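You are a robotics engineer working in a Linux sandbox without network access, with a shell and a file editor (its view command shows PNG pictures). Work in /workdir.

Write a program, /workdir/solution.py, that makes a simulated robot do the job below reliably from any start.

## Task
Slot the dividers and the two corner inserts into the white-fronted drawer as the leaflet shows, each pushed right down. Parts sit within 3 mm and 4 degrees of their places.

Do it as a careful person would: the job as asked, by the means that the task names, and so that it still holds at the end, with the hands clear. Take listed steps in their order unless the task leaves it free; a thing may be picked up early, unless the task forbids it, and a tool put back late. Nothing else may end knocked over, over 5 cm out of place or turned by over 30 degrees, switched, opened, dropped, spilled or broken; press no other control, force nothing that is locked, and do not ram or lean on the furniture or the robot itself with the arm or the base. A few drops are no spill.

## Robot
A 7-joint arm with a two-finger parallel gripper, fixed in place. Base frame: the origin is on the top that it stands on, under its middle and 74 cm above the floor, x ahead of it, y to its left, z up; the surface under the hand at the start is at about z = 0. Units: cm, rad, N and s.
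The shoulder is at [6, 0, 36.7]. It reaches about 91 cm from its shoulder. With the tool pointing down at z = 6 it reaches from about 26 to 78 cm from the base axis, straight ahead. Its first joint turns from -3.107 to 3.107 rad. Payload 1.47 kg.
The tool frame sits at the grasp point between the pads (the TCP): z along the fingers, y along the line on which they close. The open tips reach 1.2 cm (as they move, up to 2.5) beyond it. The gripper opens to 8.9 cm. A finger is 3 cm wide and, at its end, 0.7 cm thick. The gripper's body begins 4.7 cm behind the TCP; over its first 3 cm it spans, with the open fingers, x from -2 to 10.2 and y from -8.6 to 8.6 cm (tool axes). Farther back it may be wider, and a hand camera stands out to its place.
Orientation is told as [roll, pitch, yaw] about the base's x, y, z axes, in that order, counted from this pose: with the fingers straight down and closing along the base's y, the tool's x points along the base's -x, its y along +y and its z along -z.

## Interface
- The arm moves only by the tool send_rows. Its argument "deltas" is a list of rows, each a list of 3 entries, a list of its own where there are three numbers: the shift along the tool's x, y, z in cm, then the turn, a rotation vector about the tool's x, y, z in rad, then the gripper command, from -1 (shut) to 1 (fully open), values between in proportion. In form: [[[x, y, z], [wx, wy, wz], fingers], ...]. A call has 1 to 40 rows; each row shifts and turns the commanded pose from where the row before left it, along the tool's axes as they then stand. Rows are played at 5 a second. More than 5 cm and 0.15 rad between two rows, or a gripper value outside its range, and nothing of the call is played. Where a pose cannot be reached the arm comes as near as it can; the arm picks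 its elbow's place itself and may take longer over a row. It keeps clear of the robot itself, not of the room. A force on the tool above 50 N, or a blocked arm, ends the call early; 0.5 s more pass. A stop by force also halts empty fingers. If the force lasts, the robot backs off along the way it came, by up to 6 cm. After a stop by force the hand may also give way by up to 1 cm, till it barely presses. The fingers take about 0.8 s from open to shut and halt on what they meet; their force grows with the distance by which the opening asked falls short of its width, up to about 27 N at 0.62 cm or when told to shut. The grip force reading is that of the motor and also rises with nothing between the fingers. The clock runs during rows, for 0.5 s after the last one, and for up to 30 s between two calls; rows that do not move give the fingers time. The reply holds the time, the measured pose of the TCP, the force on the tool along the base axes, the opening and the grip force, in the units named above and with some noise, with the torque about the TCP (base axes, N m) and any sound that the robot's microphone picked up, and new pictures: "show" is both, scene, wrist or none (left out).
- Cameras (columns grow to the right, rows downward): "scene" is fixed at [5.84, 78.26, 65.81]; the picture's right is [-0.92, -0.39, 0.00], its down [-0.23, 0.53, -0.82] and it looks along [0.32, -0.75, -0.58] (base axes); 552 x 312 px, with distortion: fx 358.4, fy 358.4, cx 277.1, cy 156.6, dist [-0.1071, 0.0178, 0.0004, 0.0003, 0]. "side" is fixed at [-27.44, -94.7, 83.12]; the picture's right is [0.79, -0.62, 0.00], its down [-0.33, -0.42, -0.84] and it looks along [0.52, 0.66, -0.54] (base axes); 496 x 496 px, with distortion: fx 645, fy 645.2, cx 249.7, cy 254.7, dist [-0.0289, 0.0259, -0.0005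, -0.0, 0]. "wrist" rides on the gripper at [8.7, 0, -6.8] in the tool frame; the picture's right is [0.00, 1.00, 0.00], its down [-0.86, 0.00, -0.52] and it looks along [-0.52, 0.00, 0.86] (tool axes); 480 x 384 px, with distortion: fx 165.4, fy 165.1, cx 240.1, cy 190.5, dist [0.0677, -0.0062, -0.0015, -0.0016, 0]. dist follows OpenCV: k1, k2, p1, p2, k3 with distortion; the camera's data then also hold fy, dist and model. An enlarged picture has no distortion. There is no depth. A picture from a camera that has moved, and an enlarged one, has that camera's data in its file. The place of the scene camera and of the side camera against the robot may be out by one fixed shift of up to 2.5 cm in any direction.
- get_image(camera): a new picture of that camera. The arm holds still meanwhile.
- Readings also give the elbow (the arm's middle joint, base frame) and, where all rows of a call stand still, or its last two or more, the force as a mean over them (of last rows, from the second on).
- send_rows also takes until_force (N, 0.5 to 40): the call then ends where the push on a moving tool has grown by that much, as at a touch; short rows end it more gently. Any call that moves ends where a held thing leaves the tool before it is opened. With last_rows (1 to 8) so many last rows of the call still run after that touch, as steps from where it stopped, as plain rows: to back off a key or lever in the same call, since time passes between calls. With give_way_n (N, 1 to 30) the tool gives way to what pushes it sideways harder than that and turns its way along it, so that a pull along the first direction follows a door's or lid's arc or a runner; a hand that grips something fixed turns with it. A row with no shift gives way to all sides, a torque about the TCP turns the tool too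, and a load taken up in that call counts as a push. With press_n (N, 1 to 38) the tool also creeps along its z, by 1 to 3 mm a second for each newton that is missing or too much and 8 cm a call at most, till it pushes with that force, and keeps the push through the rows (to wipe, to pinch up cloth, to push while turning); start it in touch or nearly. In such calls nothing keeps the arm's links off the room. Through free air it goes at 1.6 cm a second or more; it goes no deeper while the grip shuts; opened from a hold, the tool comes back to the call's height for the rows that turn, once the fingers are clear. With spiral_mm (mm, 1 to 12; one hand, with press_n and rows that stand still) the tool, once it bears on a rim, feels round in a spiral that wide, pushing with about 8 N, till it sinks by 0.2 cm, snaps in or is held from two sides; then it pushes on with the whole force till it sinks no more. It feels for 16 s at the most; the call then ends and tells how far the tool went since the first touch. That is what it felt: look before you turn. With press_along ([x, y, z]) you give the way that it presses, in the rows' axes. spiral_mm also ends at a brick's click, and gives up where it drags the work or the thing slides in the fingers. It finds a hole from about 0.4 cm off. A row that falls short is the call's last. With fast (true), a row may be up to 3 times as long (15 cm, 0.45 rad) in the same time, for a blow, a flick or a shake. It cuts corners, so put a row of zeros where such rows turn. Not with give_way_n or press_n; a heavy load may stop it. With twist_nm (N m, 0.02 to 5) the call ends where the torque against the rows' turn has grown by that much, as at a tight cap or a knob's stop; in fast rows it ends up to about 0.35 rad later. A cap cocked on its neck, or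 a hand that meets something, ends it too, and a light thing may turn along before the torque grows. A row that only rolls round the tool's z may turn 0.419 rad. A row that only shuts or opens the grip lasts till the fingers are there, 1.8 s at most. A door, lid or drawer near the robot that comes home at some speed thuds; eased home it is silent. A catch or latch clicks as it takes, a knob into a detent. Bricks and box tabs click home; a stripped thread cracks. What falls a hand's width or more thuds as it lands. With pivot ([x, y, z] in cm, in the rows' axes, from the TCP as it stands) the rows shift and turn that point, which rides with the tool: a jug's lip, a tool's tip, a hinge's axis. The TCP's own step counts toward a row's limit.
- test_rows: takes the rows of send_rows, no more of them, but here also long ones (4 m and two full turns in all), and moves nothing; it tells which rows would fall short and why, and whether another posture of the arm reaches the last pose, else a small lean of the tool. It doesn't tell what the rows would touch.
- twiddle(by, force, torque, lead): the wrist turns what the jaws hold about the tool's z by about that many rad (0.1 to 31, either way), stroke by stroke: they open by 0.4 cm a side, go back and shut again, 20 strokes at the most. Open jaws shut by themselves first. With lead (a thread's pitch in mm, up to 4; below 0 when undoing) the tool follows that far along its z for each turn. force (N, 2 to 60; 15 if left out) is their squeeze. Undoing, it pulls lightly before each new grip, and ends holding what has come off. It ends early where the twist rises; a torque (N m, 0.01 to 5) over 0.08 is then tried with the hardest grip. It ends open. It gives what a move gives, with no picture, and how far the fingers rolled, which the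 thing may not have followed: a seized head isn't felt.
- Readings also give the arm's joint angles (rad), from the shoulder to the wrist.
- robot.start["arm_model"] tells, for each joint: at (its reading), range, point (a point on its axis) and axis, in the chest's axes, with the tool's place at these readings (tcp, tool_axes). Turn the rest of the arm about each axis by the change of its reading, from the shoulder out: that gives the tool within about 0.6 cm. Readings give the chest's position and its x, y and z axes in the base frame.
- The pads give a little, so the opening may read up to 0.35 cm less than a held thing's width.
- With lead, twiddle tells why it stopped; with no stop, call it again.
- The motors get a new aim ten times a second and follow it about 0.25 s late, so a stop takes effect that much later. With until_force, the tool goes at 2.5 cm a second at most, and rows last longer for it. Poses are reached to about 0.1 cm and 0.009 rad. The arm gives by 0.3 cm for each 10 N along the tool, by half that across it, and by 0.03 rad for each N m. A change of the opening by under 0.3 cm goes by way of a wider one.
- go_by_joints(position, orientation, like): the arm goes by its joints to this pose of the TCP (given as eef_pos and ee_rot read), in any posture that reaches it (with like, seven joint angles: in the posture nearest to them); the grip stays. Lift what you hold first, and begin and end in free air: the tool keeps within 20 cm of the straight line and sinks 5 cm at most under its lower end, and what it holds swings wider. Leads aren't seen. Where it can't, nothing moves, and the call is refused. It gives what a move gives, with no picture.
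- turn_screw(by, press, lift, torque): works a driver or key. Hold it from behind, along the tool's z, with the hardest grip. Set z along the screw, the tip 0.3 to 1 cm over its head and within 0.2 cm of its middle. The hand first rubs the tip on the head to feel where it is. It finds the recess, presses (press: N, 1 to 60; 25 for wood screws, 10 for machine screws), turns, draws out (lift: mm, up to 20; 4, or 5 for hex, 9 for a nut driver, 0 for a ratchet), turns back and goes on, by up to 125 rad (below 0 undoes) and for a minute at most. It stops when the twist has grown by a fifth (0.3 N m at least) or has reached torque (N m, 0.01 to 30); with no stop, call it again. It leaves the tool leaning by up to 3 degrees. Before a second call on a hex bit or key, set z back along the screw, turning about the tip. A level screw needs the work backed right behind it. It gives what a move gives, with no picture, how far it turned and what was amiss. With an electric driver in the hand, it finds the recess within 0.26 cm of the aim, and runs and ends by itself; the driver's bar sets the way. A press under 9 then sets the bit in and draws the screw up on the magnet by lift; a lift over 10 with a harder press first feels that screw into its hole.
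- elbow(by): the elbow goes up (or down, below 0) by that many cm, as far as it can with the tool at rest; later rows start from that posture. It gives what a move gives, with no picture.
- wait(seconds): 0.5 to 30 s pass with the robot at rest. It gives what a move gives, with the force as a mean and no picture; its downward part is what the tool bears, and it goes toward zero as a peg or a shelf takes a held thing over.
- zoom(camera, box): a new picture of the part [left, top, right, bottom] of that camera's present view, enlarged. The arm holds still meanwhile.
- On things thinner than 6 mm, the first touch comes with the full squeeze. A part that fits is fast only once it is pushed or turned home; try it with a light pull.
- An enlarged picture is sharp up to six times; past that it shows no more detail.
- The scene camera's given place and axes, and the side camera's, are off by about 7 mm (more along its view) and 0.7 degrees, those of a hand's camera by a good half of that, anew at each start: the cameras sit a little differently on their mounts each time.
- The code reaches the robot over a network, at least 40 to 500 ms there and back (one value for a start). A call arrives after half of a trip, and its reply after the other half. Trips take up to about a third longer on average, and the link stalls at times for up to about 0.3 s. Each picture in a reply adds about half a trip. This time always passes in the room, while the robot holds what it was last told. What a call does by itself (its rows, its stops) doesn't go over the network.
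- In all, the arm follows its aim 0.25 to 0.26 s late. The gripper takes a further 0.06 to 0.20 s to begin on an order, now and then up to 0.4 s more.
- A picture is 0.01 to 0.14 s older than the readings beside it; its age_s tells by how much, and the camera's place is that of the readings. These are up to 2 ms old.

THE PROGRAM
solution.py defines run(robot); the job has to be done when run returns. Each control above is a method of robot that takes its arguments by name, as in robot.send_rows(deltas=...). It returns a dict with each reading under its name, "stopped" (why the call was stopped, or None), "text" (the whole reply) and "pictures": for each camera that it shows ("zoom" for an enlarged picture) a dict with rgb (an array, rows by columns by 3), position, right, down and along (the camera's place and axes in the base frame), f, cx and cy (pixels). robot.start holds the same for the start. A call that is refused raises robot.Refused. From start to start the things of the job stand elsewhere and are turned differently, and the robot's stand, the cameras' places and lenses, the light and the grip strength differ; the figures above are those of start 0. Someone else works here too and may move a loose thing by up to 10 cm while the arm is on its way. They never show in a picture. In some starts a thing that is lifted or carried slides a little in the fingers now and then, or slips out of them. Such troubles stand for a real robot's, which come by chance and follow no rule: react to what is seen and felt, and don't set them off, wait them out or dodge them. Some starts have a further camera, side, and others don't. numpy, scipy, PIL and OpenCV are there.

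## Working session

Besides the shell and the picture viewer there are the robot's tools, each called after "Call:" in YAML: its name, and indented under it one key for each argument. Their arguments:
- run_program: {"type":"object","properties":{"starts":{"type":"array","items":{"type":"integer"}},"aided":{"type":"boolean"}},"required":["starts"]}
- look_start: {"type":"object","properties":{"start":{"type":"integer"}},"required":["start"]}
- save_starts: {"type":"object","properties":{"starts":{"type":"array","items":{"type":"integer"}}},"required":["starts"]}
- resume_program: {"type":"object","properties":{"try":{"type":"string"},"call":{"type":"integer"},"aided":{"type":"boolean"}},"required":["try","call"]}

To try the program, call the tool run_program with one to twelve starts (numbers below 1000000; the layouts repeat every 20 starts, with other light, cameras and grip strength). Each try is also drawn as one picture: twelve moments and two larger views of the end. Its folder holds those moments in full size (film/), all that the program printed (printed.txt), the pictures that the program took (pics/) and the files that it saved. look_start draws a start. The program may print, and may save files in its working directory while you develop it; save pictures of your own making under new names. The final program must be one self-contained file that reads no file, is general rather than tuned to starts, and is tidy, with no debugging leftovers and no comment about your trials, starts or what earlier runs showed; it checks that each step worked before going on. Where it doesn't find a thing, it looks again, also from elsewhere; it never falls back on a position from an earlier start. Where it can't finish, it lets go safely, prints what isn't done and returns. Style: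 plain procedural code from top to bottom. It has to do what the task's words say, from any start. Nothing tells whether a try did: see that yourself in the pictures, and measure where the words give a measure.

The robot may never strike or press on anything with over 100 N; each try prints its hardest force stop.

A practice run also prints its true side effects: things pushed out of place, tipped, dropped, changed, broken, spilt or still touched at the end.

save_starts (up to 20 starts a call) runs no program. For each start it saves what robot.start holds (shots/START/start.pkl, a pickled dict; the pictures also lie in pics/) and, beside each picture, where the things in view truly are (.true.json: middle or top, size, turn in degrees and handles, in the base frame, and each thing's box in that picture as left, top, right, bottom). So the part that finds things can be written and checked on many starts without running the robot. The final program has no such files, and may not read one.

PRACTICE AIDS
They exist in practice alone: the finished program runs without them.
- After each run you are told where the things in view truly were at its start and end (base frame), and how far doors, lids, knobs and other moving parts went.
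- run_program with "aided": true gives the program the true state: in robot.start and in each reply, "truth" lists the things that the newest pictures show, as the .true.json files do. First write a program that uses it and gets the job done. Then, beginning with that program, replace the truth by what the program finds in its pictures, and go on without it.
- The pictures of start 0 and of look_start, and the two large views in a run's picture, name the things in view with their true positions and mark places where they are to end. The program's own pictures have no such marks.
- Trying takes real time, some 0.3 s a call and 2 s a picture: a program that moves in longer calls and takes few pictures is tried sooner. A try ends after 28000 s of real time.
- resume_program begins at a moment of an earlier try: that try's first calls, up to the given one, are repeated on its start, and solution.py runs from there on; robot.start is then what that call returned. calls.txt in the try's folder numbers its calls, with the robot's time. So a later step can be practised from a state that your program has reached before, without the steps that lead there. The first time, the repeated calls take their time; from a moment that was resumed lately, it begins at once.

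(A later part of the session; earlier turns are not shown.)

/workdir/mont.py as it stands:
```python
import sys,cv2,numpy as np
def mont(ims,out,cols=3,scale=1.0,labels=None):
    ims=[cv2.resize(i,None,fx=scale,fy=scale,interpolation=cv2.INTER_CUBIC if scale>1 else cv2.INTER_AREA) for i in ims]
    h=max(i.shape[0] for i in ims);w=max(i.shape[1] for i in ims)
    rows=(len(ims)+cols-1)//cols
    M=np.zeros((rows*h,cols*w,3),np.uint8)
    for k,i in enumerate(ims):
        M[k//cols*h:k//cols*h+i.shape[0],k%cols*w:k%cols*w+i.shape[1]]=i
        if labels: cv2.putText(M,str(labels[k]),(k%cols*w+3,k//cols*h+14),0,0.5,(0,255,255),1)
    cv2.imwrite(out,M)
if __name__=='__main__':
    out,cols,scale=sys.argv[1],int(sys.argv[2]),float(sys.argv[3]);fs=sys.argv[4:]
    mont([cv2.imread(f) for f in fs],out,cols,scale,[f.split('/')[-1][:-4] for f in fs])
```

```bash
cd /workdir && cat src/c_find.py src/d_arm.py drv1.py devlog.py dev.py
```

```text
# ---------------------------------------------------------------- searching

def edge_maps(view):
    """How much of an edge there is near each pixel, for eight directions of its normal."""
    if "edges" not in view:
        image = cv2.GaussianBlur(view["image"], (0, 0), 0.7)
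        image = image / 8, 20 + image.mean(2, keepdims=True)
        gx, gy = (cv2.Sobel(image[0], cv2.CV_32F, 1 - k, k) / image[1] for k in (0, 1))
        size = np.array([np.sqrt(((np.cos(a) * gx + np.sin(a) * gy) ** 2).mean(2)) for a in np.arange(8) * PI / 8],
                        np.float32)
        size = np.maximum(size - 1.3 * np.roll(size, 4, 0), 0)
        view["edges"] = np.array([cv2.GaussianBlur(s * s / (s * s + 0.02 ** 2), (0, 0), 1.0) for s in size])
    return view["edges"]


def pixel_index(view, pixels, depth):
    """Rows and columns of the pixels, and whether they are in the picture."""
    height, width = view["image"].shape[:2]
    columns, rows = np.rint(np.clip(pixels[..., 0], -1, width)), np.rint(np.clip(pixels[..., 1], -1, height))
    inside = (columns >= 0) & (columns < width) & (rows >= 0) & (rows < height) & (depth > 1)
    return (rows * inside).astype(int), (columns * inside).astype(int), inside


def edge_evidence(view, points, ahead):
    """Edge strength at points, for edges that run toward the points ahead."""
    pixels, depth = project(view, points)
    along = project(view, ahead)[0] - pixels
    direction = np.rint(np.arctan2(along[..., 0], -along[..., 1]) * 8 / PI).astype(int) % 8
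    rows, columns, inside = pixel_index(view, pixels, depth)
    return edge_maps(view)[direction, rows, columns] * inside


def climb(score, poses, slack, counts, rng):
    """Improve poses by random steps that shrink, keeping fewer of them each round."""
    values = score(poses)
    for n, count in enumerate(counts):
        best = np.argsort(-values)[:count]
        poses, values = poses[best], values[best]
        copies = max(4, 800 // len(poses))
        steps = rng.normal(size=(len(poses) * copies, 6)) * slack * 0.8 ** n
        steps *= rng.random(steps.shape) < 0.6
        tries = np.repeat(poses, copies, 0) @ pose(steps[:, :3], steps[:, 3:])
        results = score(tries).reshape(-1, copies)
        better = results.max(1) > values
        winners = np.arange(len(poses)) * copies + results.argmax(1)
        poses[better], values[better] = tries[winners[better]], results.max(1)[better]
    return poses[np.argsort(-values)]


def search_drawer(view, rng):
    """The best pose for the drawer in one picture from above, and the share of its edges found."""
    shape = SHAPES["drawer"]
    points = shape["points"][::7]
    ahead = points + 0.1 * shape["along"][::7]

    def score(poses):
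        return np.concatenate([edge_evidence(view, carry(some, points), carry(some, ahead)).mean(1)
                               for some in np.array_split(poses, 1 + len(poses) // 4000)])

    x, y = view["tool"][:2, 3]
    x, y, yaw = (grid.ravel() for grid in np.meshgrid(x + np.arange(-12, 12, 0.7), y + np.arange(-30, 30, 0.7),
                                                      np.arange(-0.6, 0.61, 0.05)))
    poses = pose(np.stack([x, y, np.full_like(x, BOARD_TOP)], 1), np.outer(yaw, Z))
    best = climb(score, poses, [0.4, 0.4, 0.4, 0, 0, 0.02], [300, 200, 100, 50, 20, 10], rng)[0]
    return fit_pose([view], shape, best, [1, 1, 1, 0.02, 0.02, 0.05], [], [4, 3, 2])


# ---------------------------------------------------------------- the arm

def path_through(start, goals, step):
    """Poses in straight lines from start through the goals, a row apart."""
    path = [start]
    for goal in goals:
        start = path[-1]
        turn, shift = turn_of(inv(start) @ goal), goal[:3, 3] - start[:3, 3]
        n = int(np.ceil(max(np.linalg.norm(shift) / step, np.linalg.norm(turn) / 0.12, 0.5)))
        path += [pose(shift * k / n) @ start @ pose(turn=turn * k / n) for k in range(1, n + 1)]
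    return path


def rows_along(path, grip):
    steps = [inv(a) @ b for a, b in zip(path, path[1:])]
    return [[step[:3, 3].tolist(), turn_of(step).tolist(), grip] for step in steps]


def move(job, goals, step=3.5, rest=2, **options):
    """Move the tool through the goals. Tells whether it got to the last without a stop.

    job["aim"] follows the robot's commanded pose, from which the next rows count.
    """
    path = path_through(job["aim"], goals, step)
    path += path[-1:] * rest
    for first in range(0, len(path) - 1, 40):
        piece = path[first:first + 41]
        reply = job["reply"] = job["robot"].send_rows(deltas=rows_along(piece, job["grip"]), **options)
        tool = tool_of(reply)
        if reply["stopped"]:
            passed = np.array(path_through(piece[0], piece[1:], 0.05))
            job["aim"] = passed[np.argmin(np.linalg.norm(passed[:, :3, 3] - tool[:3, 3], axis=1))]
            if "until_force" not in options or reply["opening"] < 0.2 and job["grip"] == -1 and job["held"]:
                job["aim"] = tool
            return False
        job["aim"] = piece[-1]
    miss = tool[:3, 3] - job["aim"][:3, 3]
    if np.linalg.norm(miss) > 1.0:
        job["aim"] = tool
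        return False
    return True


def set_grip(job, opening):
    """Open the fingers to a width, or with 0 shut them. Gives the width that they come to."""
    job["grip"] = float(np.clip(opening / 4.43 - 1, -1, 1))
    move(job, [job["aim"]], rest=3)
    return job["reply"]["opening"]


def raised(T, height):
    return pose(height * Z) @ T


def feel(job, goal, force, step=0.4):
    """Move to the goal, but stop at a touch. Tells whether the way was free."""
    return move(job, [goal], step, rest=1, until_force=force)


def creep(job, goal, force):
    """Come slowly to the goal through free air, and take out what the readings show to be amiss."""
    for _ in range(3):
        if not feel(job, goal, force, 0.3):
            return False
        miss = inv(goal) @ tool_of(job["reply"])
        shift, turn = miss[:3, 3] * 0.4, turn_of(miss) * (np.abs(turn_of(miss)) > 0.0055)
        job["aim"] = goal @ pose(shift, turn)
        if np.linalg.norm(miss[:2, 3]) < 0.12 and not turn.any():
            break
    return True


def look(job, goals):
    """Move through the goals and take a picture with the hand's camera."""
    move(job, goals, rest=3)
    return make_view(job["robot"].get_image(camera="wrist")["pictures"]["wrist"], job["reply"], job["mount"])

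KIND={'lengthwise divider':'lengthwise','long cross divider':'long','medium cross divider':'medium','short cross divider':'short'}
def tparts(job):
    t=job['robot'].truth;t=t['things'] if isinstance(t,dict) else t;out=[]
    for x in t:
        if x['name'] in KIND: out.append((KIND[x['name']],pose(x['centre'],np.radians(x['yaw'])*Z),x))
        if x['name']=='corner insert': out.append(('white' if x['centre'][1]>job['drawer'][1,3] else 'teal',pose(x['centre'],np.radians(x['yaw'])*Z),x))
    return out
def tnear(job,kind,p):
    c=[a for a in tparts(job) if a[0]==kind]
    return min(c,key=lambda a:np.linalg.norm(a[1][:3,3]-p)) if c else None
def tstr(job,kind,p):
    a=tnear(job,kind,p)
    return None if a is None else (a[2]['centre'],a[2]['yaw'],a[2]['tilt'])
def solids(job,skip=None):
    return [(job['drawer'],SHAPES['drawer']['boxes'])]+[(p['pose'],SHAPES[p['kind']]['boxes']) for p in job['parts'] if p is not skip and p['pose'] is not None]
def survey(job):
    robot=job['robot']
    job['reply']=robot.go_by_joints(position=[36,0,32],orientation=[0,0.3,PI],like=[0,-0.6,0,2.8,0,0.9,0])
    job['aim']=tool_of(job['reply'])
    views=[look(job,[hand_pose([36,0,32],0,0.3)])]
    D,sh=search_drawer(views[0],job['rng'])
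    D=pose([D[0,3],D[1,3],BOARD_TOP],turn_of(D)*Z)
    for x,y,z,yaw,pitch,roll in [(-2,-40,19,0,.3,0),(2,-26,18,0,.7,0),(-2,-10,17,0,.25,-.4),(0,0,18,-PI/2,.6,0),(0,0,18,PI/2,.2,0),(-2,10,17,0,.25,.4),(2,26,18,0,.7,0),(-2,40,19,0,.3,0)]:
        views.append(look(job,[D@hand_pose([x,y,z],yaw,pitch,roll)]))
    D,sh=fit_pose(views,SHAPES['drawer'],D,[1,1,.3,0,0,.05],[],[12,8,5,3,2,1.5],[.5,.5,.5,.01,.01,.01])
    job['drawer']=D;job['mount']=inv(views[0]['given'])@views[0]['camera']
    note('drawer',D[:3,3],np.degrees(turn_of(D)),round(sh,2),job['mount'][:3,3],np.degrees(turn_of(job['mount'])))
    return views
def recover_views(job,y):
    D=job['drawer'];set_grip(job,8.9)
    for x,dy,z,yaw,pitch in [(-2,-12,18,0,.3),(3,0,18,0,.7),(-3,0,18,0,.1),(-2,12,18,0,.3)]:
        look(job,[raised(job['aim'],max(0,18-job['aim'][2,3])),D@hand_pose([x,np.clip(y+dy,-42,42),z],yaw,pitch)])
def run(robot):
    job=dict(robot=robot,grip=1.0,mount=np.eye(4),rng=np.random.default_rng(0),parts=[],held=None)
    survey(job);D=job['drawer']
    for kind,T,x in tparts(job): job['parts'].append(dict(kind=kind,pose=T,done=False))
    OFF=dict(lengthwise=0,long=2.3,medium=1.9,short=-.5,teal=0,white=0)
    for n,(kind,x,y,yaw) in enumerate(LEAFLET):
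        c=[p for p in job['parts'] if p['kind']==kind and not p['done']]
        if not c: note('no part',kind);continue
        part=min(c,key=lambda p:abs(p['pose'][1,3]-D[1,3]));part['done']=True;shape=SHAPES[kind];cup=kind in('teal','white')
        half=shape['half']
        if cup and part['pose'][0,0]<0: part['pose']=part['pose']@pose(turn=PI*Z)
        G=hand_pose([OFF[kind],0,half[2]-(0.3 if cup else 0.7)])
        job['grip']=1.0 if cup else 1.8/4.43-1
        v=look(job,[raised(job['aim'],max(0,16-job['aim'][2,3])),raised(part['pose']@G,9.5)])
        T,sh=fit_pose([v],shape,part['pose'],[.5,.5,.02,0,0.0,.05],solids(job,part),[4,3,2])
        note(n,kind,job['reply']['time'],'hover',(T-part['pose'])[:3,3],np.degrees(turn_of(inv(part['pose'])@T)),round(sh,2),tstr(job,kind,T[:3,3]))
        part['pose']=T
        if cup: set_grip(job,7.2)
        move(job,[raised(T@G,4.5)],2,rest=0)
        if not feel(job,T@G,5,0.5): note('BLOCKED');move(job,[raised(T@G,9)]);continue
        tool=tool_of(job['reply']);w=set_grip(job,0);job['held']=part
        H=inv(tool)@T;H=pose(H[:3,3]*[1,0,1])@pose(turn=PI*X)
        def target(): return job['drawer']@pose([x,y,FLOOR+half[2]],yaw*Z)
        goal=target()@inv(H);mouth=RIM-FLOOR
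        lift=goal[2,3]+mouth+2.2-job['aim'][2,3]
        way=[raised(job['aim'],lift)]
        if yaw and not cup: way.append(pose([max(goal[0,3],33),(goal[1,3]+way[0][1,3])/2,way[0][2,3]])@pose(turn=turn_of(goal)))
        part['pose']=None
        ok=move(job,[raised(job['aim'],1.5)],1.5,rest=0) and move(job,way+[raised(goal,mouth+2.2)],3.0,rest=0)
        if not ok or job['reply']['opening']<0.3:
            job['held']=None;note('LOST',w,job['reply']['opening']);recover_views(job,job['aim'][1,3]-D[1,3]);note('   lies',[(a[2]['centre'],a[2]['yaw'],a[2]['tilt']) for a in tparts(job) if a[0]==kind]);continue
        for attempt in range(5):
            v=look(job,[raised(goal,mouth+2.2)]) if attempt in(0,3) else None
            if v:
                D2,sh=fit_pose([v],SHAPES['drawer'],job['drawer'],[.5,.5,0,0,0,.03],solids(job)[1:]+[(v['tool']@H,shape['boxes'])],[5,3,2,1.5])
                a=tnear(job,kind,v['tool'][:3,3])
                note('  above: drawer moved',(D2-job['drawer'])[:2,3],np.degrees(turn_of(D2))[2].round(2),round(sh,2),'in hand err',None if a is None else (carry(inv(v['tool']),a[1][:3,3])-H[:3,3],a[2]['tilt']))
                for p in job['parts']:
                    if p.get('in'): p['pose']=D2@inv(job['drawer'])@p['pose']
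                job['drawer']=D2;goal=target()@inv(H)
            ok=creep(job,raised(goal,mouth+0.4),2);e=inv(goal)@tool_of(job['reply'])
            ok=ok and feel(job,raised(goal,mouth-1.2),2,0.2);e2=inv(goal)@tool_of(job['reply'])
            note('  entry',ok,e[:3,3],turn_of(e)*1000//1,e2[:3,3]+[0,0,mouth])
            if ok or -e2[2,3]<mouth-0.7: break
            move(job,[raised(goal,mouth+0.8)],1)
        for f in (4,8):
            ok=feel(job,raised(goal,-0.6 if not cup else 2.9),f,0.4);h=tool_of(job['reply'])[2,3]-goal[2,3]
            note('  down',f,ok,round(h,2))
            if ok or h<0.2: break
        job['held']=None
        set_grip(job,6.2 if cup else 1.8)
        top=target()@hand_pose([OFF[kind] if kind!='lengthwise' else 0,0,half[2]])
        w=4.0 if cup else 0
        move(job,[raised(job['aim'],4.5+(-1.5 if cup else 0))],2.5,rest=0);set_grip(job,w)
        feel(job,raised(top,tip_reach(w)-0.6),8,0.4);h=tool_of(job['reply'])[2,3]-top[2,3]-tip_reach(w)
        part['pose']=target();part['in']=True
        move(job,[raised(job['aim'],6)],2.5,rest=0)
        if n in(2,3,5,7) or h>0.2:
            job['grip']=1.0;look(job,[job['drawer']@hand_pose([0,0,18],0,.4)])
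        note('  pushed',round(h,2),tstr(job,kind,part['pose'][:3,3]),part['pose'][:3,3])
    job['grip']=1.0
    for y in(-8,8): look(job,[job['drawer']@hand_pose([0,y,18],0,.4)])

# ---- development only
import pickle as _pk, traceback as _tb
LOG=[];_F=[]
def note(*a):
    if not _F: _F.append(open('log.txt','w'))
    np.set_printoptions(precision=2,suppress=True,linewidth=200)
    print(*a,file=_F[0],flush=True);LOG.append(dict(call='note',text=' '.join(str(x) for x in a)))
class Spy:
    def __init__(s,robot): s.r=robot;s.start=robot.start;s.Refused=robot.Refused;s.last=robot.start;s.truth=robot.start.get('truth')
    def __getattr__(s,name):
        def call(**kw):
            r=getattr(s.r,name)(**kw)
            if 'eef_pos' in r: s.last=r
            if r.get('truth'): s.truth=r['truth']
            q={k:v for k,v in r.items() if k not in('pictures','text')};q['call']=name;q['args']={k:v for k,v in kw.items() if k!='deltas'}
            if r.get('pictures'):
                q={**{k:v for k,v in s.last.items() if k not in('pictures','text','truth')},**q}
                q['pictures']={k:dict(p,rgb=cv2.imencode('.png',p['rgb'])[1]) for k,p in r['pictures'].items()}
            LOG.append(q)
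            if name=='send_rows' and (r['stopped'] or 'heard' in r['text']):
                note('   ',r['time'],'stop',r['eef_pos'],'F',r['force'],'T',r['wrist_torque'],'op',r['opening'],'uf',kw.get('until_force'),(r['stopped'] or '')[:50],[l for l in r['text'].split('\n') if 'heard' in l])
            return r
        return call
_run=run
def run(robot):
    try: _run(Spy(robot))
    except Exception: note(_tb.format_exc());print('CRASH')
    finally: _pk.dump(LOG,open('log.pkl','wb'))
import numpy as np,pickle,cv2,glob,os,time,sys
for f in sorted(glob.glob('/workdir/src/[a-z]_*.py')): exec(compile(open(f).read(),f,'exec'))
from mont import mont
np.set_printoptions(precision=3,suppress=True,linewidth=190)
def rgb_of(v): return v['image'].astype(np.uint8)
def canvas(v,scale=2): return cv2.resize(np.ascontiguousarray(rgb_of(v)[:,:,::-1]),None,fx=scale,fy=scale,interpolation=cv2.INTER_CUBIC)
def dots(im,uv,scale,col,r=12):
    for u in uv:
        if np.abs(u).max()<2000: cv2.circle(im,tuple(np.round(((u+0.5)*scale-0.5)*16).astype(int)),r,col,-1,cv2.LINE_AA,4)
def draw(im,v,shape,T,bodies=[],col=(0,255,0),scale=2):
    P=carry(T,shape['points']);uv,z=project(v,P);ok=(z>1)&in_sight(v,P,bodies+[(T,shape['boxes'])]);dots(im,uv[ok],scale,col)
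def draw_boxes(im,v,T,boxes,col=(255,0,255),scale=2):
    for lo,hi in boxes:
        c=np.array([[a,b,d] for a in (lo[0],hi[0]) for b in (lo[1],hi[1]) for d in (lo[2],hi[2])])
        for i in range(8):
            for k in (1,2,4):
                if not i&k:
                    uv,z=project(v,carry(T,np.linspace(c[i],c[i|k],25)));dots(im,uv[z>0.7],scale,col,9)
def things(r):
    t=r.get('truth') or [];return t['things'] if isinstance(t,dict) else t
def load(d): return pickle.load(open(f'/workdir/runs/{d}/survey.pkl','rb'))
def ypr(T): return np.degrees(Rotation.from_matrix(T[:3,:3]).as_euler('ZYX'))
KIND={'lengthwise divider':'lengthwise','long cross divider':'long','medium cross divider':'medium','short cross divider':'short'}
def true_parts(r,yc):
    out=[]
    for t in things(r):
        if t['name'] in KIND: out.append((KIND[t['name']],pose(t['centre'],np.radians(t['yaw'])*Z),t))
        if t['name']=='corner insert': out.append(('white' if t['centre'][1]>yc else 'teal',pose(t['centre'],np.radians(t['yaw'])*Z),t))
    return out
```

```bash
cd /workdir && for s in 14 17 18; do echo == $s; cut -c1-260 runs/011_start$s/log.txt; done
```

```text
== 14
drawer [34.32 -7.94  0.96] [0.   0.   0.02] 0.91 [0.54 0.39 0.43] [-0.1  -0.08  0.35]
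0 lengthwise 44.0 hover [0.04 0.07 0.01] [ 0.    0.   -0.02] 0.82 ([33.5, 14.8, 3.7], 0.0, 0)
  above: drawer moved [-0.01  0.  ] 0.05 0.84 in hand err (array([-0.13, -0.04,  0.04]), 0)
  entry True [-0.01  0.01 -6.61] [-1. -1.  2.] [-0.    0.1   1.23]
    68.5 stop [34.32, -15.44, 6.56] F [-0.1, -0.7, -0.4] T [-0.01, -0.04, 0.03] op 0.59 uf 4 stopped in row 14: the force on the tool changed b []
  down 4 False 0.0
    75.2 stop [34.43, -15.49, 9.63] F [0.1, -0.2, 0.8] T [0.06, 0.01, 0.03] op 0.01 uf 8 stopped in row 6: the force on the tool changed by []
  pushed -0.05 ([34.3, -15.4, 4.5], 0.0, 0) [ 34.31 -15.44   4.51]
1 lengthwise 80.3 hover [ 0.04  0.07 -0.  ] [ 0.    0.   -0.01] 0.86 ([33.5, 20.0, 3.7], 0.0, 0)
  above: drawer moved [ 0.01 -0.  ] 0.06 0.81 in hand err (array([-0.03,  0.03,  0.32]), 0)
  entry True [ 0.02  0.05 -6.57] [-3.  1.  1.] [0.05 0.05 1.28]
    104.1 stop [34.44, -7.95, 6.6] F [0.5, 0.0, 1.2] T [-0.01, 0.04, -0.01] op 0.6 uf 4 stopped in row 14: the force on the tool changed b []
  down 4 False 0.23
    105.4 stop [34.43, -7.98, 6.6] F [-0.5, -0.5, 0.5] T [0.01, 0.03, -0.02] op 0.6 uf 8 stopped in row 3: the force on the tool changed by []
  down 8 False 0.23
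    112.3 stop [34.39, -8.05, 9.63] F [0.3, -1.3, 0.8] T [0.02, -0.01, 0.01] op 0.0 uf 8 stopped in row 7: the force on the tool changed by []
  pushed -0.05 ([34.3, -8.0, 4.5], 0.0, 0) [34.31 -7.94  4.51]
2 lengthwise 117.3 hover [0.01 0.06 0.02] [ 0.    0.   -0.01] 0.76 ([33.5, 25.2, 3.7], 0.0, 0)
  above: drawer moved [ 0.02 -0.01] 0.0 0.84 in hand err (array([0.03, 0.02, 0.07]), 0)
  entry True [ 0.03  0.11 -6.56] [-2.  2. -1.] [-0.07  0.01  1.22]
    139.9 stop [34.37, -0.42, 6.45] F [-0.3, 0.0, 0.4] T [0.05, -0.04, 0.02] op 0.62 uf 4 stopped in row 14: the force on the tool changed b []
  down 4 False 0.03
    147.0 stop [34.3, -0.49, 9.63] F [-0.4, -0.5, 0.5] T [0.01, 0.03, 0.02] op 0.0 uf 8 stopped in row 6: the force on the tool changed by []
  pushed -0.05 ([34.3, -0.5, 4.5], 0.0, 0) [34.34 -0.45  4.51]
3 long 154.8 hover [-0.13 -0.05  0.01] [ 0.    0.   -0.21] 0.65 ([33.5, -30.8, 3.7], 0.0, 0)
LOST 0.58 0.58
   lies [([33.8, -26.6, 3.4], 2.0, 29)]
4 medium 180.4 hover [0.03 0.03 0.  ] [ 0.    0.   -0.01] 0.53 ([26.7, -36.0, 3.7], 0.0, 0)
BLOCKED
5 medium 186.6 hover [-0.    0.03 -0.01] [0.   0.   0.15] 0.73 ([26.7, -41.2, 3.7], 0.0, 0)
BLOCKED
6 short 192.0 hover [-0.24 -0.05  0.  ] [0.   0.   0.56] 0.36 ([44.0, -36.0, 3.7], 0.0, 0)
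BLOCKED
7 short 197.1 hover [0.04 0.04 0.  ] [0.   0.   0.18] 0.57 ([44.0, -41.2, 3.7], 0.0, 0)
BLOCKED
8 teal 202.6 hover [-0.38 -0.55 -0.73] [0.   0.   0.04] 0.61 ([40.8, -50.0, 4.0], 12.0, 0)
BLOCKED
9 white 213.0 hover [-0.03 -0.16  0.01] [0.   0.   0.16] 0.51 ([41.7, 30.9, 4.0], 85.0, 0)
BLOCKED
== 17
drawer [ 34.38 -13.03   0.95] [0.   0.   0.01] 0.87 [-0.14 -0.3  -0.2 ] [ 0.12  0.1  -0.3 ]
0 lengthwise 46.7 hover [ 0.08 -0.03  0.09] [ 0.    0.   -0.07] 0.9 ([33.5, 9.8, 3.7], 0.0, 0)
  above: drawer moved [-0.04 -0.03] -0.03 0.89 in hand err (array([-0.06, -0.02,  0.15]), 0)
  entry True [-0.07  0.05 -6.7 ] [-1.  2.  4.] [-0.05 -0.09  1.23]
    72.8 stop [34.2, -20.54, 7.81] F [-0.8, 1.3, -0.3] T [0.04, -0.01, 0.1] op 0.59 uf 4 stopped in row 11: the force on the tool changed b []
  down 4 False 1.13
    74.7 stop [34.09, -20.53, 6.76] F [0.2, 2.0, 1.7] T [0.01, 0.01, 0.08] op 0.59 uf 8 stopped in row 5: the force on the tool changed by []
  down 8 False 0.08
    82.4 stop [34.29, -20.57, 9.63] F [-0.1, 1.0, 0.5] T [0.0, 0.0, 0.0] op 0.01 uf 8 stopped in row 7: the force on the tool changed by []
  pushed -0.05 ([34.1, -20.5, 4.5], 0.0, 0) [ 34.33 -20.56   4.5 ]
1 lengthwise 87.9 hover [ 0.08 -0.02  0.1 ] [ 0.    0.   -0.04] 0.87 ([33.5, 15.0, 3.7], 0.0, 0)
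  above: drawer moved [0.   0.02] -0.01 0.83 in hand err (array([-0.06,  0.01,  0.15]), 0)
    107.3 stop [34.39, -13.03, 11.88] F [0.4, 0.5, -0.8] T [0.05, -0.03, 0.08] op 0.59 uf 2 stopped in row 8: the force on the tool changed by []
  entry False [-0.08  0.03 -6.57] [-1.  3.  3.] [-0.01 -0.01  0.89]
    111.3 stop [34.36, -13.05, 6.65] F [0.0, 1.0, 0.7] T [0.01, 0.04, 0.04] op 0.59 uf 4 stopped in row 16: the force on the tool changed b []
  down 4 False 0.08
    119.1 stop [34.41, -13.04, 9.64] F [0.6, 0.8, 1.0] T [0.02, -0.01, -0.02] op 0.0 uf 8 stopped in row 7: the force on the tool changed by []
  pushed -0.04 ([34.2, -13.0, 4.5], 0.0, 0) [ 34.33 -13.04   4.5 ]
2 lengthwise 124.4 hover [ 0.07 -0.04  0.09] [ 0.    0.   -0.03] 0.86 ([33.5, 20.2, 3.7], 0.0, 0)
    135.1 stop [34.0, 12.07, 15.04] F [0.6, 0.4, -0.3] T [-0.04, 0.04, 0.04] op 0.0 uf None stopped in row 8: the held thing left the tool; th []
LOST 0.6 0.0
   lies [([34.1, -20.5, 4.5], 0.0, 0), ([34.2, -13.0, 4.5], 0.0, 0), ([33.5, 20.3, 3.7], 0.0, 0)]
3 long 153.3 hover [4.04 0.07 2.45] [ 0.    0.   -0.09] 0.73 ([33.5, -35.8, 3.7], 0.0, 0)
  above: drawer moved [0.05 0.06] 0.08 0.78 in hand err (array([-4.07, -0.06,  2.44]), 1)
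  entry True [-0.    0.   -6.59] [-4.  3.  1.] [ 0.13 -0.06  1.16]
    177.3 stop [40.36, -10.47, 11.27] F [0.2, 0.3, 0.8] T [0.0, -0.01, 0.0] op 0.6 uf 4 stopped in row 3: the force on the tool changed by []
  down 4 False 4.74
    178.8 stop [40.42, -10.47, 11.29] F [-0.1, 0.3, 0.5] T [0.03, 0.02, 0.0] op 0.6 uf 8 stopped in row 3: the force on the tool changed by []
  down 8 False 4.76
    187.1 stop [40.37, -10.64, 12.37] F [-0.4, -0.2, 1.4] T [-0.04, 0.03, 0.01] op 0.01 uf 8 stopped in row 11: the force on the tool changed b []
  pushed 2.69 ([40.3, -17.2, 8.2], 90.0, 12) [ 40.38 -12.97   4.5 ]
4 medium 197.9 hover [0.12 0.02 0.18] [0.   0.   0.38] 0.67 ([26.7, -41.0, 3.7], 0.0, 0)
  above: drawer moved [-0.04 -0.07] -0.04 0.66 in hand err (array([-0.06, -0.03,  0.24]), 0)
  entry True [-0.03  0.   -6.6 ] [-6.  1.  3.] [0.   0.11 1.25]
    225.1 stop [34.35, -7.85, 6.47] F [-0.4, -0.4, 0.5] T [-0.01, 0.01, 0.09] op 0.6 uf 4 stopped in row 14: the force on the tool changed b []
  down 4 False 0.21
    226.5 stop [34.35, -7.85, 6.47] F [-0.7, -0.4, 1.0] T [0.02, 0.01, 0.1] op 0.6 uf 8 stopped in row 3: the force on the tool changed by []
  down 8 False 0.21
    234.0 stop [34.37, -7.9, 9.63] F [-0.6, 0.7, 0.1] T [0.01, 0.0, -0.02] op 0.02 uf 8 stopped in row 6: the force on the tool changed by []
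  pushed -0.05 ([34.3, -5.9, 4.5], -90.0, 0) [34.35 -6.    4.5 ]
5 medium 240.1 hover [ 0.07 -0.01  0.01] [ 0.  0. -0.] 0.85 ([26.7, -46.2, 3.7], 0.0, 0)
  above: drawer moved [0.06 0.01] -0.01 0.61 in hand err (array([ 0.  , -0.  ,  0.05]), 1)
  entry True [ 0.06 -0.04 -6.61] [4. 2. 4.] [ 0.05 -0.02  1.17]
    265.7 stop [28.36, -18.42, 6.5] F [0.4, -0.2, -0.4] T [0.0, -0.01, -0.02] op 0.59 uf 4 stopped in row 15: the force on the tool changed b []
  down 4 False -0.08
    273.2 stop [28.42, -18.25, 9.64] F [0.2, -0.6, -0.3] T [0.01, 0.03, -0.03] op 0.02 uf 8 stopped in row 6: the force on the tool changed by []
  pushed -0.04 ([28.4, -20.1, 4.5], 90.0, 0) [ 28.4  -20.09   4.5 ]
6 short 284.3 hover [0.07 0.02 0.01] [0.   0.   0.39] 0.67 ([44.0, -41.0, 3.7], 0.0, 0)
  above: drawer moved [-0.01  0.02] 0.06 0.67 in hand err (array([-0.1 , -0.02,  0.07]), 1)
    307.6 stop [28.37, -1.4, 11.8] F [-0.8, 0.3, 0.9] T [0.02, 0.03, 0.03] op 0.6 uf 2 stopped in row 8: the force on the tool changed by []
  entry False [-0.01 -0.02 -6.54] [-3.  4.  4.] [-0.05  0.01  0.87]
    311.6 stop [28.35, -1.41, 6.47] F [-1.6, 0.2, 0.8] T [0.05, -0.01, 0.06] op 0.6 uf 4 stopped in row 15: the force on the tool changed b []
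  down 4 False 0.0
    319.4 stop [28.42, -1.68, 9.65] F [-0.3, 0.0, 0.4] T [0.04, 0.01, 0.01] op 0.0 uf 8 stopped in row 5: the force on the tool changed by []
  pushed -0.03 ([28.4, -2.2, 4.5], -90.0, 0) [28.38 -2.23  4.5 ]
7 short 325.8 hover [ 0.09 -0.02  0.01] [0.   0.   0.04] 0.73 ([44.0, -46.2, 3.7], 0.0, 0)
  above: drawer moved [ 0.03 -0.  ] -0.04 0.59 in hand err (array([-0.25, -0.02,  0.08]), 0)
    348.1 stop [34.36, -24.54, 12.76] F [-0.1, 1.1, 0.3] T [0.07, 0.02, -0.02] op 0.58 uf 2 stopped in row 5: the force on the tool changed by []
  entry False [ 0.   -0.02 -6.6 ] [-5. -2. -3.] [ 0.05 -0.06  0.14]
    352.9 stop [34.41, -24.53, 12.69] F [0.6, 0.3, 0.0] T [-0.02, 0.01, 0.01] op 0.58 uf 2 stopped in row 5: the force on the tool changed by []
  entry False [-0.02 -0.04 -6.55] [-3. -2. -3.] [ 0.06 -0.01  0.21]
    358.1 stop [34.4, -24.69, 12.88] F [-0.2, 0.0, -0.4] T [-0.01, 0.01, 0.0] op 0.58 uf 2 stopped in row 5: the force on the tool changed by []
  entry False [ 0.03 -0.04 -6.61] [-5. -2. -3.] [-0.1  -0.02  0.02]
  above: drawer moved [-0.02  0.01] -0.03 0.59 in hand err (array([-0.21,  0.02,  0.02]), 0)
    366.7 stop [34.37, -24.56, 12.75] F [-1.0, 0.2, 1.2] T [0.03, -0.03, -0.04] op 0.58 uf 2 stopped in row 5: the force on the tool changed by []
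  entry False [-0.05 -0.06 -6.57] [-3. -2. -3.] [ 0.02 -0.03  0.15]
    371.8 stop [34.51, -24.5, 12.63] F [0.3, 0.0, -0.4] T [-0.02, 0.0, -0.01] op 0.58 uf 2 stopped in row 6: the force on the tool changed by []
  entry False [-0.01  0.08 -6.6 ] [-5. -2. -3.] [0.08 0.11 0.27]
    375.4 stop [34.39, -24.5, 12.64] F [0.2, 1.2, 0.7] T [0.05, -0.03, 0.02] op 0.58 uf 4 stopped in row 5: the force on the tool changed by []
  down 4 False 5.94
    379.8 stop [34.3, -24.39, 6.68] F [-1.0, 4.4, 1.7] T [0.03, 0.01, 0.0] op 0.58 uf 8 stopped in row 17: the force on the tool changed b []
  down 8 False -0.02
    387.8 stop [34.44, -24.47, 9.63] F [-0.4, 0.6, 0.8] T [0.02, 0.02, -0.01] op 0.0 uf 8 stopped in row 7: the force on the tool changed by []
  pushed -0.05 ([34.4, -23.8, 4.5], 90.0, 0) [ 34.4  -23.82   4.5 ]
8 teal 398.5 hover [-0.43 -0.14 -0.71] [ 0.    0.   -0.56] 0.62 ([38.5, -53.2, 4.0], 0.0, 0)
  above: drawer moved [-0.01  0.01] -0.05 0.65 in hand err (array([ 0.43, -0.04, -0.63]), 0)
    421.8 stop [43.56, -24.42, 13.77] F [-0.2, 0.0, 0.2] T [-0.01, 0.0, 0.0] op 5.32 uf 2 stopped in row 5: the force on the tool changed by []
  entry False [-0.07  0.07 -6.56] [ 0. -2.  2.] [-0.08  0.02  0.18]
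    426.7 stop [43.42, -24.4, 13.8] F [-1.4, -0.3, 0.5] T [-0.03, 0.03, 0.04] op 5.32 uf 2 stopped in row 5: the force on the tool changed by []
  entry False [-0.02 -0.03 -6.52] [ 0. -2.  2.] [-0.06 -0.12  0.15]
    432.5 stop [43.57, -24.37, 13.03] F [0.4, 0.0, 0.2] T [0.01, 0.0, 0.01] op 5.32 uf 2 stopped in row 9: the force on the tool changed by []
  entry False [ 0.04 -0.02 -6.77] [ 0. -2.  2.] [-0.03  0.03  0.92]
    433.9 stop [43.56, -24.42, 13.03] F [-0.6, 0.4, 0.0] T [-0.06, 0.01, 0.02] op 5.32 uf 4 stopped in row 2: the force on the tool changed by []
  down 4 False 5.28
    435.3 stop [43.56, -24.36, 13.02] F [-1.2, -0.5, 0.8] T [-0.1, 0.03, 0.01] op 5.32 uf 8 stopped in row 3: the force on the tool changed by []
  down 8 False 5.27
    442.1 stop [43.54, -24.4, 16.05] F [-0.1, -0.1, 0.8] T [-0.02, 0.06, 0.0] op 5.41 uf 8 stopped in row 3: the force on the tool changed by []
  pushed 5.71 ([43.2, -22.7, 11.4], 86.0, 3) [ 43.54 -24.42   4.85]
9 white 452.8 hover [-0.18 -0.05  0.02] [0.   0.   0.14] 0.57 ([38.5, 27.2, 4.0], 0.0, 0)
    466.3 stop [40.29, 15.62, 15.77] F [0.2, -0.4, 0.6] T [0.1, 0.03, 0.01] op 0.0 uf None stopped in row 10: the held thing left the tool; t []
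LOST 5.33 0.0
   lies [([39.7, 24.3, 4.5], -6.0, 13)]
== 18
drawer [34.34 -7.98  0.92] [ 0.    0.   -0.01] 0.94 [ 0.1  -0.04 -0.61] [-0.24 -0.12  0.06]
0 lengthwise 46.1 hover [0.04 0.02 0.01] [ 0.    0.   -0.07] 0.87 ([33.5, 14.8, 3.7], 0.0, 0)
  above: drawer moved [-0.01  0.01] -0.02 0.89 in hand err (array([ 0.  , -0.02,  0.03]), 0)
  entry True [-0.02 -0.02 -6.74] [-1.  1.  3.] [0.05 0.01 1.21]
    67.5 stop [34.54, -15.52, 10.32] F [0.6, 2.0, -0.2] T [0.02, -0.02, 0.12] op 0.61 uf 4 stopped in row 5: the force on the tool changed by []
  down 4 False 3.85
    70.9 stop [34.49, -15.54, 6.51] F [-0.7, 1.3, 1.3] T [0.07, 0.16, 0.07] op 0.61 uf 8 stopped in row 13: the force on the tool changed b []
  down 8 False 0.04
    78.4 stop [34.31, -15.5, 9.62] F [-0.7, 0.2, 1.2] T [0.01, 0.02, 0.0] op 0.0 uf 8 stopped in row 6: the force on the tool changed by []
  pushed -0.03 ([34.3, -15.5, 4.5], 0.0, 0) [ 34.32 -15.48   4.47]
1 lengthwise 83.7 hover [0.04 0.03 0.06] [ 0.    0.   -0.08] 0.87 ([33.5, 20.0, 3.7], 0.0, 0)
  above: drawer moved [ 0.   -0.02] 0.0 0.93 in hand err (array([-0.09, -0.04,  0.12]), 0)
  entry True [-0.09 -0.03 -6.59] [-1. -1.  1.] [-0.02  0.03  1.22]
    106.9 stop [34.16, -7.95, 6.59] F [-0.2, 0.0, 0.5] T [0.0, 0.06, 0.07] op 0.59 uf 4 stopped in row 14: the force on the tool changed b []
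  down 4 False 0.1
    114.2 stop [34.31, -8.09, 9.62] F [0.0, 0.7, 1.4] T [0.04, 0.03, 0.01] op 0.01 uf 8 stopped in row 7: the force on the tool changed by []
  pushed -0.03 ([34.1, -8.0, 4.5], 0.0, 0) [34.33 -7.99  4.47]
2 lengthwise 119.4 hover [0.05 0.03 0.02] [ 0.    0.   -0.04] 0.84 ([33.5, 25.2, 3.7], 0.0, 0)
  above: drawer moved [-0.03  0.  ] -0.0 0.85 in hand err (array([-0.05,  0.03,  0.05]), 0)
    138.6 stop [34.41, -0.54, 11.86] F [-0.2, 2.5, 0.4] T [0.13, 0.03, 0.03] op 0.6 uf 2 stopped in row 8: the force on the tool changed by []
  entry False [ 0.06 -0.06 -6.62] [-1. -1. -1.] [0.1  0.05 0.74]
    140.4 stop [34.31, -0.56, 10.78] F [0.9, 1.9, -0.6] T [0.05, -0.01, 0.01] op 0.6 uf 4 stopped in row 5: the force on the tool changed by []
  down 4 False 4.38
    143.9 stop [34.34, -0.53, 6.44] F [-0.5, -0.2, 0.5] T [-0.03, 0.06, 0.01] op 0.6 uf 8 stopped in row 13: the force on the tool changed b []
  down 8 False 0.04
    151.6 stop [34.53, -0.65, 9.62] F [0.3, 0.7, 1.3] T [-0.01, 0.06, 0.04] op 0.0 uf 8 stopped in row 6: the force on the tool changed by []
  pushed -0.03 ([34.3, -0.5, 4.5], 0.0, 0) [34.3  -0.49  4.47]
3 long 159.8 hover [0.08 0.02 0.11] [ 0.    0.   -0.02] 0.69 ([33.5, -30.8, 3.7], 0.0, 0)
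LOST 0.6 0.6
   lies [([33.7, -27.1, 3.5], 2.0, 43)]
4 medium 187.2 hover [0.03 0.11 0.02] [0.   0.   0.47] 0.69 ([26.7, -36.0, 3.7], 0.0, 0)
BLOCKED
5 medium 194.5 hover [ 0.02  0.01 -0.  ] [0.   0.   0.06] 0.77 ([26.7, -41.2, 3.7], 0.0, 0)
BLOCKED
6 short 200.8 hover [0.13 0.03 0.  ] [ 0.    0.   -0.08] 0.76 ([44.0, -36.0, 3.7], 0.0, 0)
BLOCKED
7 short 207.1 hover [ 0.02  0.01 -0.  ] [0.  0.  0.1] 0.73 ([44.0, -41.2, 3.7], 0.0, 0)
BLOCKED
8 teal 213.0 hover [-0.49 -0.53 -0.64] [ 0.    0.   -0.29] 0.47 ([38.5, -48.2, 4.0], 0.0, 0)
BLOCKED
9 white 224.4 hover [-0.25  0.02 -0.1 ] [0.   0.   0.09] 0.65 ([38.5, 32.2, 4.0], 0.0, 0)
BLOCKED
```

```bash
cd /workdir && for s in 0 9; do echo == $s; cut -c1-230 runs/011_start$s/log.txt | grep -v "entry\|down\|above"; done; ls runs/011_start14; cat mont.py
```

```text
== 0
drawer [34.32  1.99  0.92] [ 0.    0.   -0.01] 0.94 [-0.54  0.04 -0.37] [ 0.09  0.1  -0.25]
0 lengthwise 50.6 hover [ 0.03 -0.02 -0.02] [ 0.    0.   -0.05] 0.84 ([33.5, 24.8, 3.7], 0.0, 0)
BLOCKED
1 lengthwise 59.0 hover [ 0.04 -0.   -0.  ] [ 0.    0.   -0.03] 0.81 ([33.5, 30.0, 3.7], 0.0, 0)
BLOCKED
2 lengthwise 66.7 hover [ 0.05  0.01 -0.02] [ 0.    0.   -0.03] 0.79 ([33.5, 35.2, 3.7], 0.0, 0)
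BLOCKED
3 long 76.0 hover [ 0.02 -0.02 -0.01] [0.   0.   0.13] 0.89 ([33.5, -20.8, 3.7], 0.0, 0)
BLOCKED
4 medium 83.9 hover [ 0.02 -0.01 -0.  ] [0.   0.   0.09] 0.81 ([26.7, -26.0, 3.7], 0.0, 0)
BLOCKED
5 medium 92.3 hover [ 0.   -0.01 -0.  ] [0.   0.   0.08] 0.81 ([26.7, -31.2, 3.7], 0.0, 0)
BLOCKED
6 short 99.9 hover [-0.    0.03 -0.  ] [0.   0.   0.07] 0.62 ([44.0, -26.0, 3.7], 0.0, 0)
BLOCKED
7 short 107.7 hover [-0.01  0.03 -0.01] [0.   0.   0.28] 0.78 ([44.0, -31.2, 3.7], 0.0, 0)
BLOCKED
8 teal 115.6 hover [-0.16 -1.06 -0.74] [ 0.    0.   -0.04] 0.54 ([42.2, -37.8, 4.0], 118.0, 0)
BLOCKED
9 white 127.5 hover [0. 0. 0.] [0. 0. 0.] 0.0 ([44.9, 40.7, 4.0], -102.0, 0)
BLOCKED
== 9
drawer [34.36  1.99  0.9 ] [0.   0.   0.04] 0.97 [-0.26 -0.05 -0.54] [0.13 0.48 0.19]
0 lengthwise 37.8 hover [ 0.03  0.05 -0.05] [0.   0.   0.01] 0.67 ([33.5, 24.8, 3.7], 0.0, 0)
BLOCKED
1 lengthwise 41.8 hover [-0.    0.03 -0.05] [ 0.    0.   -0.02] 0.79 ([33.5, 30.0, 3.7], 0.0, 0)
BLOCKED
2 lengthwise 46.6 hover [ 0.03  0.05 -0.1 ] [0.   0.   0.01] 0.87 ([33.5, 35.2, 3.7], 0.0, 0)
BLOCKED
3 long 54.0 hover [ 0.13 -0.01  0.  ] [0.   0.   0.02] 0.64 ([33.5, -20.8, 3.7], 0.0, 0)
    74.2 stop [40.41, 4.43, 11.8] F [-0.8, -0.8, -1.2] T [0.01, 0.04, -0.09] op 0.59 uf 2 stopped in row 7: the force on the tool changed by []
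    78.1 stop [40.35, 4.33, 6.38] F [-1.3, 0.2, 0.7] T [-0.1, -0.02, -0.19] op 0.59 uf 4 stopped in row 16: the force on the tool changed b []
    84.5 stop [40.4, 4.37, 9.62] F [-0.7, 0.5, 1.1] T [0.03, 0.01, 0.03] op 0.01 uf 8 stopped in row 6: the force on the tool changed by []
  pushed -0.01 ([40.3, 1.9, 4.5], 90.0, 0) [40.37  2.02  4.45]
4 medium 93.8 hover [0.02 0.05 0.  ] [ 0.    0.   -0.03] 0.71 ([26.7, -26.0, 3.7], 0.0, 0)
LOST 0.63 0.63
   lies [([30.6, -20.1, 2.2], -14.0, 90), ([26.7, -31.2, 3.7], 0.0, 0)]
5 medium 119.8 hover [ 0.08 -0.    0.01] [ 0.   0.  -0.1] 0.61 ([26.7, -31.2, 3.7], 0.0, 0)
    143.7 stop [28.4, -3.08, 6.41] F [0.4, -0.2, -0.3] T [0.0, -0.02, -0.04] op 0.6 uf 4 stopped in row 14: the force on the tool changed b []
    149.9 stop [28.41, -3.14, 9.62] F [-0.7, 0.1, 1.4] T [0.01, 0.02, 0.01] op 0.0 uf 8 stopped in row 5: the force on the tool changed by []
  pushed -0.01 ([28.4, -5.0, 4.5], 90.0, 0) [28.33 -5.03  4.45]
6 short 159.0 hover [ 0.02 -0.02  0.  ] [ 0.    0.   -0.39] 0.68 ([44.0, -26.0, 3.7], 0.0, 0)
LOST 0.6 0.6
   lies [([56.3, -22.7, 0.3], 169.0, 90), ([44.0, -31.2, 3.7], 0.0, 0)]
7 short 184.6 hover [ 0.06 -0.01  0.  ] [ 0.    0.   -0.46] 0.6 ([44.0, -31.2, 3.7], 0.0, 0)
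    204.1 stop [34.34, -9.15, 11.83] F [-0.8, 0.1, -1.0] T [-0.01, 0.06, -0.04] op 0.58 uf 2 stopped in row 9: the force on the tool changed by []
    207.9 stop [34.36, -9.07, 6.57] F [-1.0, 0.1, -0.5] T [0.0, 0.0, 0.0] op 0.58 uf 4 stopped in row 16: the force on the tool changed b []
    214.6 stop [34.38, -9.19, 9.62] F [-0.2, 0.1, 1.7] T [0.02, -0.02, -0.03] op 0.0 uf 8 stopped in row 7: the force on the tool changed by []
  pushed -0.01 ([34.4, -8.8, 4.5], 90.0, 0) [34.42 -8.8   4.45]
8 teal 223.0 hover [-0.32 -0.18 -0.52] [ 0.    0.   -0.44] 0.56 ([35.6, -36.9, 4.0], -151.0, 0)
    251.4 stop [43.6, -9.25, 10.3] F [-1.2, -0.1, 1.1] T [0.08, -0.03, -0.01] op 4.0 uf 8 stopped in row 12: the force on the tool changed b []
  pushed 0.01 ([43.6, -8.9, 4.8], -90.0, 0) [43.5  -9.37  4.8 ]
9 white 256.7 hover [-0.33  0.07  0.  ] [0.   0.   1.98] 0.33 ([45.4, 41.5, 4.0], 154.0, 0)
BLOCKED
calls.txt
film
film.png
log.pkl
log.txt
pics
printed.txt
solution.py
import sys,cv2,numpy as np
def mont(ims,out,cols=3,scale=1.0,labels=None):
    ims=[cv2.resize(i,None,fx=scale,fy=scale,interpolation=cv2.INTER_CUBIC if scale>1 else cv2.INTER_AREA) for i in ims]
    h=max(i.shape[0] for i in ims);w=max(i.shape[1] for i in ims)
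    rows=(len(ims)+cols-1)//cols
    M=np.zeros((rows*h,cols*w,3),np.uint8)
    for k,i in enumerate(ims):
        M[k//cols*h:k//cols*h+i.shape[0],k%cols*w:k%cols*w+i.shape[1]]=i
        if labels: cv2.putText(M,str(labels[k]),(k%cols*w+3,k//cols*h+14),0,0.5,(0,255,255),1)
    cv2.imwrite(out,M)
if __name__=='__main__':
    out,cols,scale=sys.argv[1],int(sys.argv[2]),float(sys.argv[3]);fs=sys.argv[4:]
    mont([cv2.imread(f) for f in fs],out,cols,scale,[f.split('/')[-1][:-4] for f in fs])
```

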